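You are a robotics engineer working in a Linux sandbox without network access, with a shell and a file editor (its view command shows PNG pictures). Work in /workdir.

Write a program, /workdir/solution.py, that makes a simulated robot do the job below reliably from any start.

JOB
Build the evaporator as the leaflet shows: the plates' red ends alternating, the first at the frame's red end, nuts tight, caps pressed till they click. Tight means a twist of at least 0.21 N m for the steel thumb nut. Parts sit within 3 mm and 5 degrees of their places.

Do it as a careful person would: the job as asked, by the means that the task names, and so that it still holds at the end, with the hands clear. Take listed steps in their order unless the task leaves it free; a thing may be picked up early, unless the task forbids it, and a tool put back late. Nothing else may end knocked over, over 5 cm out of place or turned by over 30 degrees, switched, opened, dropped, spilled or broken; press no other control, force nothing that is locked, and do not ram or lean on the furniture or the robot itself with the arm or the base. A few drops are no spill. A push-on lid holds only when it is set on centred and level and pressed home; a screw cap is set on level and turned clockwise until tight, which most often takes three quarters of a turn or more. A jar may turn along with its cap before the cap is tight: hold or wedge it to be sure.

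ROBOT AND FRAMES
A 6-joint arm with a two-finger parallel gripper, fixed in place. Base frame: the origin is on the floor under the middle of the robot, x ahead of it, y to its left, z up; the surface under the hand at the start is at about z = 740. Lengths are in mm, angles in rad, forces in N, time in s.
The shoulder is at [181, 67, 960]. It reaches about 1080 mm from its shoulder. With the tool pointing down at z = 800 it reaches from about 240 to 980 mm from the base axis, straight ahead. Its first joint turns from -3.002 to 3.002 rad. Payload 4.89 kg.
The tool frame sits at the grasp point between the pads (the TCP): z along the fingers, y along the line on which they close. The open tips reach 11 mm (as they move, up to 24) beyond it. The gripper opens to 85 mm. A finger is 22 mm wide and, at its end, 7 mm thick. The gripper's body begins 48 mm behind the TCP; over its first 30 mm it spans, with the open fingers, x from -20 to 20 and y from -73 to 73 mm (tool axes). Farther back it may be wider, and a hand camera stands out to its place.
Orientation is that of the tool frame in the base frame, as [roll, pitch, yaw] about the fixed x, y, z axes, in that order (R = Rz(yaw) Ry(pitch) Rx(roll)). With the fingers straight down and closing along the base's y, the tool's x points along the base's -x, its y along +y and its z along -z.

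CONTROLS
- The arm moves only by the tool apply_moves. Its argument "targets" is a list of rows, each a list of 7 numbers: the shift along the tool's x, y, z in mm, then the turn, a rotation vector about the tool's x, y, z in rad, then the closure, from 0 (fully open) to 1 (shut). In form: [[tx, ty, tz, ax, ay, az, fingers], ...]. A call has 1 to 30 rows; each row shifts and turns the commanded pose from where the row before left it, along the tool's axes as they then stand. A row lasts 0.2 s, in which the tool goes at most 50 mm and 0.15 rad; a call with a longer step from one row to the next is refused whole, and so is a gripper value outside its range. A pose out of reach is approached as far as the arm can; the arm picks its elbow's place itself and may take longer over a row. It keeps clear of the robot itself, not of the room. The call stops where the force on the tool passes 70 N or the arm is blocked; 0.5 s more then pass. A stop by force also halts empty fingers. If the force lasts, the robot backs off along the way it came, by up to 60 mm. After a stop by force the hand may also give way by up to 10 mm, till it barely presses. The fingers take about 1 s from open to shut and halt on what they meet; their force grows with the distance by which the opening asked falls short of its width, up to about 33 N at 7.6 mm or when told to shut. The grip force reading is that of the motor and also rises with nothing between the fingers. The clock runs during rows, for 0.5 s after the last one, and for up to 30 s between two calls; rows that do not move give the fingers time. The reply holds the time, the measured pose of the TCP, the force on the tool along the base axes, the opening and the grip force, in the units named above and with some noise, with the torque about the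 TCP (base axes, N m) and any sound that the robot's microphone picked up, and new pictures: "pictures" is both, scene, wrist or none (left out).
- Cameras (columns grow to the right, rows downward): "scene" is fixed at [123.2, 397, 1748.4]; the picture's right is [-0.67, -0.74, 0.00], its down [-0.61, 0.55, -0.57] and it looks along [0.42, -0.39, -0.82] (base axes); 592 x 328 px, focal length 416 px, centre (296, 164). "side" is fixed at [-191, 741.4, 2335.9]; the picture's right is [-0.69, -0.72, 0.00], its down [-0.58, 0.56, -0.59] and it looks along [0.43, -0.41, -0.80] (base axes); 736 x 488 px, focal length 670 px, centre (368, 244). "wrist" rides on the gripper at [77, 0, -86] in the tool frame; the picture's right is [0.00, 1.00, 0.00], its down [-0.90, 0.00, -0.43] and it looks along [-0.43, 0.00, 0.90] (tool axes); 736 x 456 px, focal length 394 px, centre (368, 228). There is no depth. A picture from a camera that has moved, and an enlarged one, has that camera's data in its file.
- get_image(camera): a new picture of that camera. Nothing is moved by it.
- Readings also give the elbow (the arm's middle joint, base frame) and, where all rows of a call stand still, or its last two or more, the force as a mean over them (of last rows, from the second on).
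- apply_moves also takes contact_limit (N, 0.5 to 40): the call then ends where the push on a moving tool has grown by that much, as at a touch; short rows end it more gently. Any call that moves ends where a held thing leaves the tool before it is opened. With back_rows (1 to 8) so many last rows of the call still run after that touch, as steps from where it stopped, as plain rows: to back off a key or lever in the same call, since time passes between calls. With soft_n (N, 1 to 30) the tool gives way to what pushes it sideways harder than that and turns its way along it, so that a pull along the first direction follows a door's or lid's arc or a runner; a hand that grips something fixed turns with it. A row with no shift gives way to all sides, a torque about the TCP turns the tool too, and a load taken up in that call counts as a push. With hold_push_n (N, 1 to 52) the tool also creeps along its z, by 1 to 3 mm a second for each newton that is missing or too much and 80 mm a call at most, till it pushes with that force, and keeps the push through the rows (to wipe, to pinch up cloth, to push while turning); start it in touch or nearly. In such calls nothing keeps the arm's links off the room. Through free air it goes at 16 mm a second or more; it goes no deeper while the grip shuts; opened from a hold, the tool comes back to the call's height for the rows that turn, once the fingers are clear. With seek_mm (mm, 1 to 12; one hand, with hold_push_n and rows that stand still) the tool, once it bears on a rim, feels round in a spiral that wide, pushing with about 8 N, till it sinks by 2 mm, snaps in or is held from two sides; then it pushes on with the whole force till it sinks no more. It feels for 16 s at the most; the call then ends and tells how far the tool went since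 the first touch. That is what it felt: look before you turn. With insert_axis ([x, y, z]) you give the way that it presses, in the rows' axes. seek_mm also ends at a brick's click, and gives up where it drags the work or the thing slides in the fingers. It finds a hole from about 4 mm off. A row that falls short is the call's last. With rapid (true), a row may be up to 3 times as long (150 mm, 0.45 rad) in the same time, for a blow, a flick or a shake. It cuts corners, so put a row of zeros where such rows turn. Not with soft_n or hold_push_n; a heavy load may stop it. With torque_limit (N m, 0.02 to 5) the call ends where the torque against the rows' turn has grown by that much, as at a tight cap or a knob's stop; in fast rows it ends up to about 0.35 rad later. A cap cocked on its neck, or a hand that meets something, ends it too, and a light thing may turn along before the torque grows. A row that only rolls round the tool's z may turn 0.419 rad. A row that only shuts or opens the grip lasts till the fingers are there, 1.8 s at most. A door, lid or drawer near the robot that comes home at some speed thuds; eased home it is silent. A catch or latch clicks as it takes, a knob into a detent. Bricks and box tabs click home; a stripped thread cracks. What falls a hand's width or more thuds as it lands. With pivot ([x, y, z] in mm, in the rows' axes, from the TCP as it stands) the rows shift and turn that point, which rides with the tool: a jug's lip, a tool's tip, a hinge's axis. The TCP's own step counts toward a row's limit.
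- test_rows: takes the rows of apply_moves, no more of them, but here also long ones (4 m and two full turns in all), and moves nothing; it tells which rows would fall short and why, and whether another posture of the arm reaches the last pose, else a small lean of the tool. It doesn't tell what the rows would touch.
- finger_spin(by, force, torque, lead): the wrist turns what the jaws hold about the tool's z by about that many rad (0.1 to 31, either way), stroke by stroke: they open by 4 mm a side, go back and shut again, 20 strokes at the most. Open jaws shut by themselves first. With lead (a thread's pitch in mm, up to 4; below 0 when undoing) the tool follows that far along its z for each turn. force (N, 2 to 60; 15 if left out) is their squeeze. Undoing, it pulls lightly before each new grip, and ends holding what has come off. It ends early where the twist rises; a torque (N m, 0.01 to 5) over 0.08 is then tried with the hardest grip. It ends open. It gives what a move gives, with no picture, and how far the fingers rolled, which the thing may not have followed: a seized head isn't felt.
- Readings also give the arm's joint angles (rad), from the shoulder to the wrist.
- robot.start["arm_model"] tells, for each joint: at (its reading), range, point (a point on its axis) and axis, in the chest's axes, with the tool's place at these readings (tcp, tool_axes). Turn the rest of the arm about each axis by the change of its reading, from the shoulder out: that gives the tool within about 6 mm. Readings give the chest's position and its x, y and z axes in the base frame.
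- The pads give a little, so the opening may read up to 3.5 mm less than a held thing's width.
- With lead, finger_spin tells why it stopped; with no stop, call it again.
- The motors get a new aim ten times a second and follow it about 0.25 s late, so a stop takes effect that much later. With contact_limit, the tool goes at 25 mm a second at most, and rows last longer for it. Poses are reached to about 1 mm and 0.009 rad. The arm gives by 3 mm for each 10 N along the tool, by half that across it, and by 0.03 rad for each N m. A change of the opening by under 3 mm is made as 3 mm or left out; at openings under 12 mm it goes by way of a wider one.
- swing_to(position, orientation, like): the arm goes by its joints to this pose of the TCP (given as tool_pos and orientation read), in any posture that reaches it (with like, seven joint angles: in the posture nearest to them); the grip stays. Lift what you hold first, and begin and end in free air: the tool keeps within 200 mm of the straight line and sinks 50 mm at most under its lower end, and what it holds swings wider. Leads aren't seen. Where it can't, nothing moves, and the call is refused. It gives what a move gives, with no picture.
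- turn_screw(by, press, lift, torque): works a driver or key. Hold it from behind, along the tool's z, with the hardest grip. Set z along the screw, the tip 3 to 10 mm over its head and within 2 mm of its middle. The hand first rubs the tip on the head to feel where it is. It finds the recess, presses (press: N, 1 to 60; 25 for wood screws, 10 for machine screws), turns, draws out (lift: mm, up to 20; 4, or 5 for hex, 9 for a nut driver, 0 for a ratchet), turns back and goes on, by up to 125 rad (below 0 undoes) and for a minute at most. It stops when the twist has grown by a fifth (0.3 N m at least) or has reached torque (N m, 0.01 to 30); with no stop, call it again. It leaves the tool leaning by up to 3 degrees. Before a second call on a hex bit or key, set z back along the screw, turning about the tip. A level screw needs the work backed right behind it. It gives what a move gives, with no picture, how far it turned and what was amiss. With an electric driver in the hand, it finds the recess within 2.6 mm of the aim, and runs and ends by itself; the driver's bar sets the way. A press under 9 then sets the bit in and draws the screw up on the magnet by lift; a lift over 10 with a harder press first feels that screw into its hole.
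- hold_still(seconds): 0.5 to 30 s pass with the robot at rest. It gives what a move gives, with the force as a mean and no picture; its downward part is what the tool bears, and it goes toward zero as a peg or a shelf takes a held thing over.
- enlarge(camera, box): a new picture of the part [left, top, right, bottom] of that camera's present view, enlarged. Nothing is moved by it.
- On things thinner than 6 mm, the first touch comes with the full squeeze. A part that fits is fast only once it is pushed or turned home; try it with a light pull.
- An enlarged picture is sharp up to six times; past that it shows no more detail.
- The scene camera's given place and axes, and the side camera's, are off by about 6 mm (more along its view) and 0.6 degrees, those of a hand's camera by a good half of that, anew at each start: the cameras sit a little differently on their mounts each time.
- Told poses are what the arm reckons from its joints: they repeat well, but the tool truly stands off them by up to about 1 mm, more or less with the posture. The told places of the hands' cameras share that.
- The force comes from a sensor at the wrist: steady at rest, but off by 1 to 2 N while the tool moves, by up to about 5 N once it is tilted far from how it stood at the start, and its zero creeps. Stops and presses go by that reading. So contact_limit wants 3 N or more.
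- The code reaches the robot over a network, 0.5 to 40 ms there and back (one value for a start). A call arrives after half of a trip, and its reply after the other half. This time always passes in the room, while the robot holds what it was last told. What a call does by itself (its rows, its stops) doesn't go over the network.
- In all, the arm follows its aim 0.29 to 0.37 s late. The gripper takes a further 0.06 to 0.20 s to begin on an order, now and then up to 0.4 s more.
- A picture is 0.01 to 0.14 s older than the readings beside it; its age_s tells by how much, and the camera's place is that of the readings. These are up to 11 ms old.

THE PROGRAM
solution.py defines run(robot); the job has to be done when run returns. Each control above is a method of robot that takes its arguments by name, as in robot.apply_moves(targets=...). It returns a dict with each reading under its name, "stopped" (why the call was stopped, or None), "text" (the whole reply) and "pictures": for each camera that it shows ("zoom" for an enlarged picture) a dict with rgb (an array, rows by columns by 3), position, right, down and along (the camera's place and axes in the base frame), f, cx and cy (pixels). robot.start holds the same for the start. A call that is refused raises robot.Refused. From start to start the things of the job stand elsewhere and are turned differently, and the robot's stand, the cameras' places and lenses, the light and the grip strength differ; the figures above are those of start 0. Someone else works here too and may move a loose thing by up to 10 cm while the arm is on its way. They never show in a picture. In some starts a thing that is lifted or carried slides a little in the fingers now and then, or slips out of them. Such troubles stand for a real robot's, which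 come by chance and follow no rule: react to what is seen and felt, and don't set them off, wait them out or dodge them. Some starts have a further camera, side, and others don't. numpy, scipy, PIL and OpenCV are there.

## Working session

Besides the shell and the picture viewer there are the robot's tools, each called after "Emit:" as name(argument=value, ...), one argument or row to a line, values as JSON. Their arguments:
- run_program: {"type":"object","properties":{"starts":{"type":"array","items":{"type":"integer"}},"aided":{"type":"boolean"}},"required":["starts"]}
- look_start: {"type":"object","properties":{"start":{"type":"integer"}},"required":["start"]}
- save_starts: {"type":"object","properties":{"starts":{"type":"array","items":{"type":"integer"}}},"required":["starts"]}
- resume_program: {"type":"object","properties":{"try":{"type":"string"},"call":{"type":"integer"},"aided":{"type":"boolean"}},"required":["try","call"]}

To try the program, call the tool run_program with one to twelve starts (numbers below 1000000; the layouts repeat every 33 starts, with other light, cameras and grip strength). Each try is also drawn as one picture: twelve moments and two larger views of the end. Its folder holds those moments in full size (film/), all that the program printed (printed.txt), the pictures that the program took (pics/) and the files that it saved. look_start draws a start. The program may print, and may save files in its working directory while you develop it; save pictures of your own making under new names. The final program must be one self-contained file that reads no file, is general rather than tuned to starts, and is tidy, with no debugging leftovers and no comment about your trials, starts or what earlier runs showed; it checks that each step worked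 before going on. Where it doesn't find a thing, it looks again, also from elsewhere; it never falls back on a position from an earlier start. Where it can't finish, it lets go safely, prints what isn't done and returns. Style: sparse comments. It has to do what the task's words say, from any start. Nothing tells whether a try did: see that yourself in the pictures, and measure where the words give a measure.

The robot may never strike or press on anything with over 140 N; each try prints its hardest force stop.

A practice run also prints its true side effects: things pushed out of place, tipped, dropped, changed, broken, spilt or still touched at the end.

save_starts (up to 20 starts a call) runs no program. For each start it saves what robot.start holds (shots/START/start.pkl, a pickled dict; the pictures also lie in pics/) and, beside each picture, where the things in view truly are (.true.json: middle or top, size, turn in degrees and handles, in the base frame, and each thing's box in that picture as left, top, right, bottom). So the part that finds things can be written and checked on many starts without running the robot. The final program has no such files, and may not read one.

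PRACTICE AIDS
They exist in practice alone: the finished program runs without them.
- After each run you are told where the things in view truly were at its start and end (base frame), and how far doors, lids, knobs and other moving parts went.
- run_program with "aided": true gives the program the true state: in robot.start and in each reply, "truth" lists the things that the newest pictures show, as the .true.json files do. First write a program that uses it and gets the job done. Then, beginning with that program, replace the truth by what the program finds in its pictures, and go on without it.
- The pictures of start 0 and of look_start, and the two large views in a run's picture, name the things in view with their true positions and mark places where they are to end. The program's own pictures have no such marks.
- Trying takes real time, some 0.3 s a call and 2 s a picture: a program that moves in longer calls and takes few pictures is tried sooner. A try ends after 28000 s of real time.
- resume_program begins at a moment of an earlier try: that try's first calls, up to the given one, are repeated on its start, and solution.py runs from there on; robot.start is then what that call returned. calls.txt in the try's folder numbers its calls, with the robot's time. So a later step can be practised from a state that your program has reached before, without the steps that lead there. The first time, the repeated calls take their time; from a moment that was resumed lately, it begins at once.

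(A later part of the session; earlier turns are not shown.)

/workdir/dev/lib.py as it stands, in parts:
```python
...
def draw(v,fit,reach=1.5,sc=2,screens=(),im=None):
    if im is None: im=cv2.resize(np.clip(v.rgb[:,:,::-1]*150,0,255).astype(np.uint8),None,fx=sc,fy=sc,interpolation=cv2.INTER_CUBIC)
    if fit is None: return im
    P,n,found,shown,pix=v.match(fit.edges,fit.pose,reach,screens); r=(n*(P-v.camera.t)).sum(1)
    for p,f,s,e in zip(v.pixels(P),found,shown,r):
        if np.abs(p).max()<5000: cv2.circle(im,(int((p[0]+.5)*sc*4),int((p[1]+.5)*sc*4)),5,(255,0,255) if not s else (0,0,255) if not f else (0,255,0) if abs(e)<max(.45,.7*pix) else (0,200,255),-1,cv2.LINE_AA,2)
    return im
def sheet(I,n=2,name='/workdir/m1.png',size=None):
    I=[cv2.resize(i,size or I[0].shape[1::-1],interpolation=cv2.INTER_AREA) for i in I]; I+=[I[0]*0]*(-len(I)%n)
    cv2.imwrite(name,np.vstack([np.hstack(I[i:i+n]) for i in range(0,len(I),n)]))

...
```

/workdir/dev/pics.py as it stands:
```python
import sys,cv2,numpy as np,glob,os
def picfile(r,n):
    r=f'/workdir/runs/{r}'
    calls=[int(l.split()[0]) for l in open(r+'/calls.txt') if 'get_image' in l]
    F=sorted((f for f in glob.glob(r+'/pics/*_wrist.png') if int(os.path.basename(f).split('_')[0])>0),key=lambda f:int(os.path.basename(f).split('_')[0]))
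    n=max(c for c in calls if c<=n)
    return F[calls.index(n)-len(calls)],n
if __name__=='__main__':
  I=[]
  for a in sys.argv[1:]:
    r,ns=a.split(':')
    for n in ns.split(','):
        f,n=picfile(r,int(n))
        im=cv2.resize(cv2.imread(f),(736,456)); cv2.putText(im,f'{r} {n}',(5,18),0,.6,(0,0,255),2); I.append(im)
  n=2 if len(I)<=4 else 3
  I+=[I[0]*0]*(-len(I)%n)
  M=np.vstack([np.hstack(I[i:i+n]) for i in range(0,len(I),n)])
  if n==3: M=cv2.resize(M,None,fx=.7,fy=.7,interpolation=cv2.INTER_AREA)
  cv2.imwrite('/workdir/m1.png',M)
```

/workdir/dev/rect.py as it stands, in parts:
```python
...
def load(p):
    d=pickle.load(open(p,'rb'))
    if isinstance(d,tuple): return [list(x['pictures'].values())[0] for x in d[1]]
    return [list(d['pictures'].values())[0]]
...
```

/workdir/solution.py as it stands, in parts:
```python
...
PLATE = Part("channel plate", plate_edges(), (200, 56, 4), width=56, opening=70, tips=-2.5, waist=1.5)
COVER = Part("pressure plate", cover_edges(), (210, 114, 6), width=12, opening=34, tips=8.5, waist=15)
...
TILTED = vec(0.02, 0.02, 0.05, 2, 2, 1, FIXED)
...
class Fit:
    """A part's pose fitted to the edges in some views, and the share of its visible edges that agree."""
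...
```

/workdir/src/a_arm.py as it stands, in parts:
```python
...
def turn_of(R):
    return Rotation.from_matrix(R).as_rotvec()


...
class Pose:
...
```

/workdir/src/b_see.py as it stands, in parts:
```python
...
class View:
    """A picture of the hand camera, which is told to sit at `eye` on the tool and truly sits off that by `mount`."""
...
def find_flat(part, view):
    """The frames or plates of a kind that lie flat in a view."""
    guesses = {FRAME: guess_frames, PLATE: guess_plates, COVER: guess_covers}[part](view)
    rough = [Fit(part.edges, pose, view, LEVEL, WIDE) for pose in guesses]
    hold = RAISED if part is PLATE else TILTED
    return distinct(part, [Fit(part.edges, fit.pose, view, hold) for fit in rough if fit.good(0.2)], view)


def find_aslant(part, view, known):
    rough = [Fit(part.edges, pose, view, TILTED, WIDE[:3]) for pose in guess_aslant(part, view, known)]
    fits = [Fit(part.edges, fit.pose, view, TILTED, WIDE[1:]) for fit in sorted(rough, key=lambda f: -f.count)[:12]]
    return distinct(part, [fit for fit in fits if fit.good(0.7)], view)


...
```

View /workdir/m1.png

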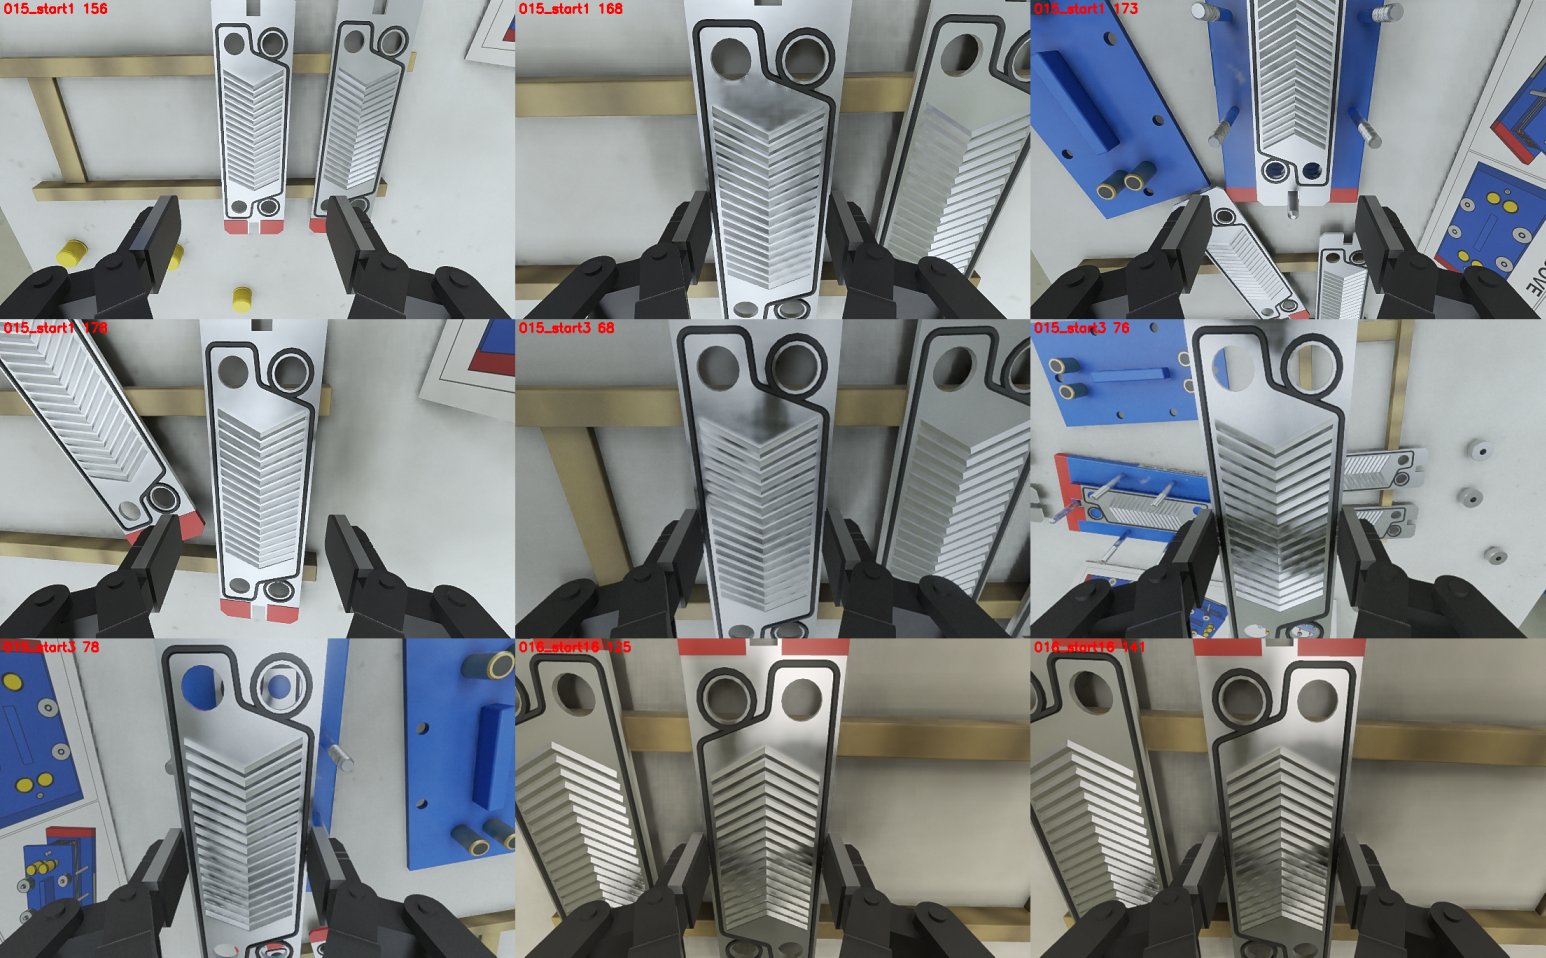

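```bash
cd /workdir && cat > dev/n3.py <<'E'
from lib import *
I=[]
def raw(r,n,mount):
    f,n=picfile(r,n); p=json.load(open(f[:-3]+'json')); p['rgb']=cv2.imread(f)[:,:,::-1]
    d=pickle.load(open(f'/workdir/runs/{r}/state_31.pkl','rb'))
    e=pickle.load(open(f'/workdir/runs/{r.replace("015","016")}/state_31.pkl','rb'))
    return View(p,Pose(*e['eye']),d['mount'],60,[]),n
for r,ns in (('015_start3',(90,92,106,109,111,116)),('015_start1',(173,175,191))):
    for n in ns:
        v,n=raw(r,n,None); t=time.time()
        A=find_flat(PLATE,v); B=find_aslant(PLATE,v,A); C=find_aslant(COVER,v,[])
        print(r,n,len(A),[(p.t,np.degrees(turn_of(p.R))) for p in B],[(p.t,np.degrees(turn_of(p.R))) for p in C],'%.1fs'%(time.time()-t))
        im=draw(v,None)
        for p in A+B: draw(v,Fit(PLATE.edges,p,v,TILTED),im=im)
        for p in C: draw(v,Fit(COVER.edges,p,v,TILTED),im=im)
        I.append(im)
sheet(I,3,size=(600,372))
E
python dev/n3.py
```

```text
015_start3 90 3 [] [] 2.2s
015_start3 92 2 [] [] 4.8s
015_start3 106 0 [(array([ 429.33, -479.26,  765.89]), array([  5.46,   4.53, -54.1 ]))] [] 1.8s
015_start3 109 3 [] [] 2.1s
015_start3 111 1 [] [] 0.5s
015_start3 116 3 [] [] 2.1s
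015_start1 173 0 [] [(array([ 315.65, -475.28,  740.58]), array([   0.51,   -0.39, -118.26]))] 0.1s
015_start1 175 2 [] [] 1.5s
015_start1 191 1 [] [] 0.1s
```

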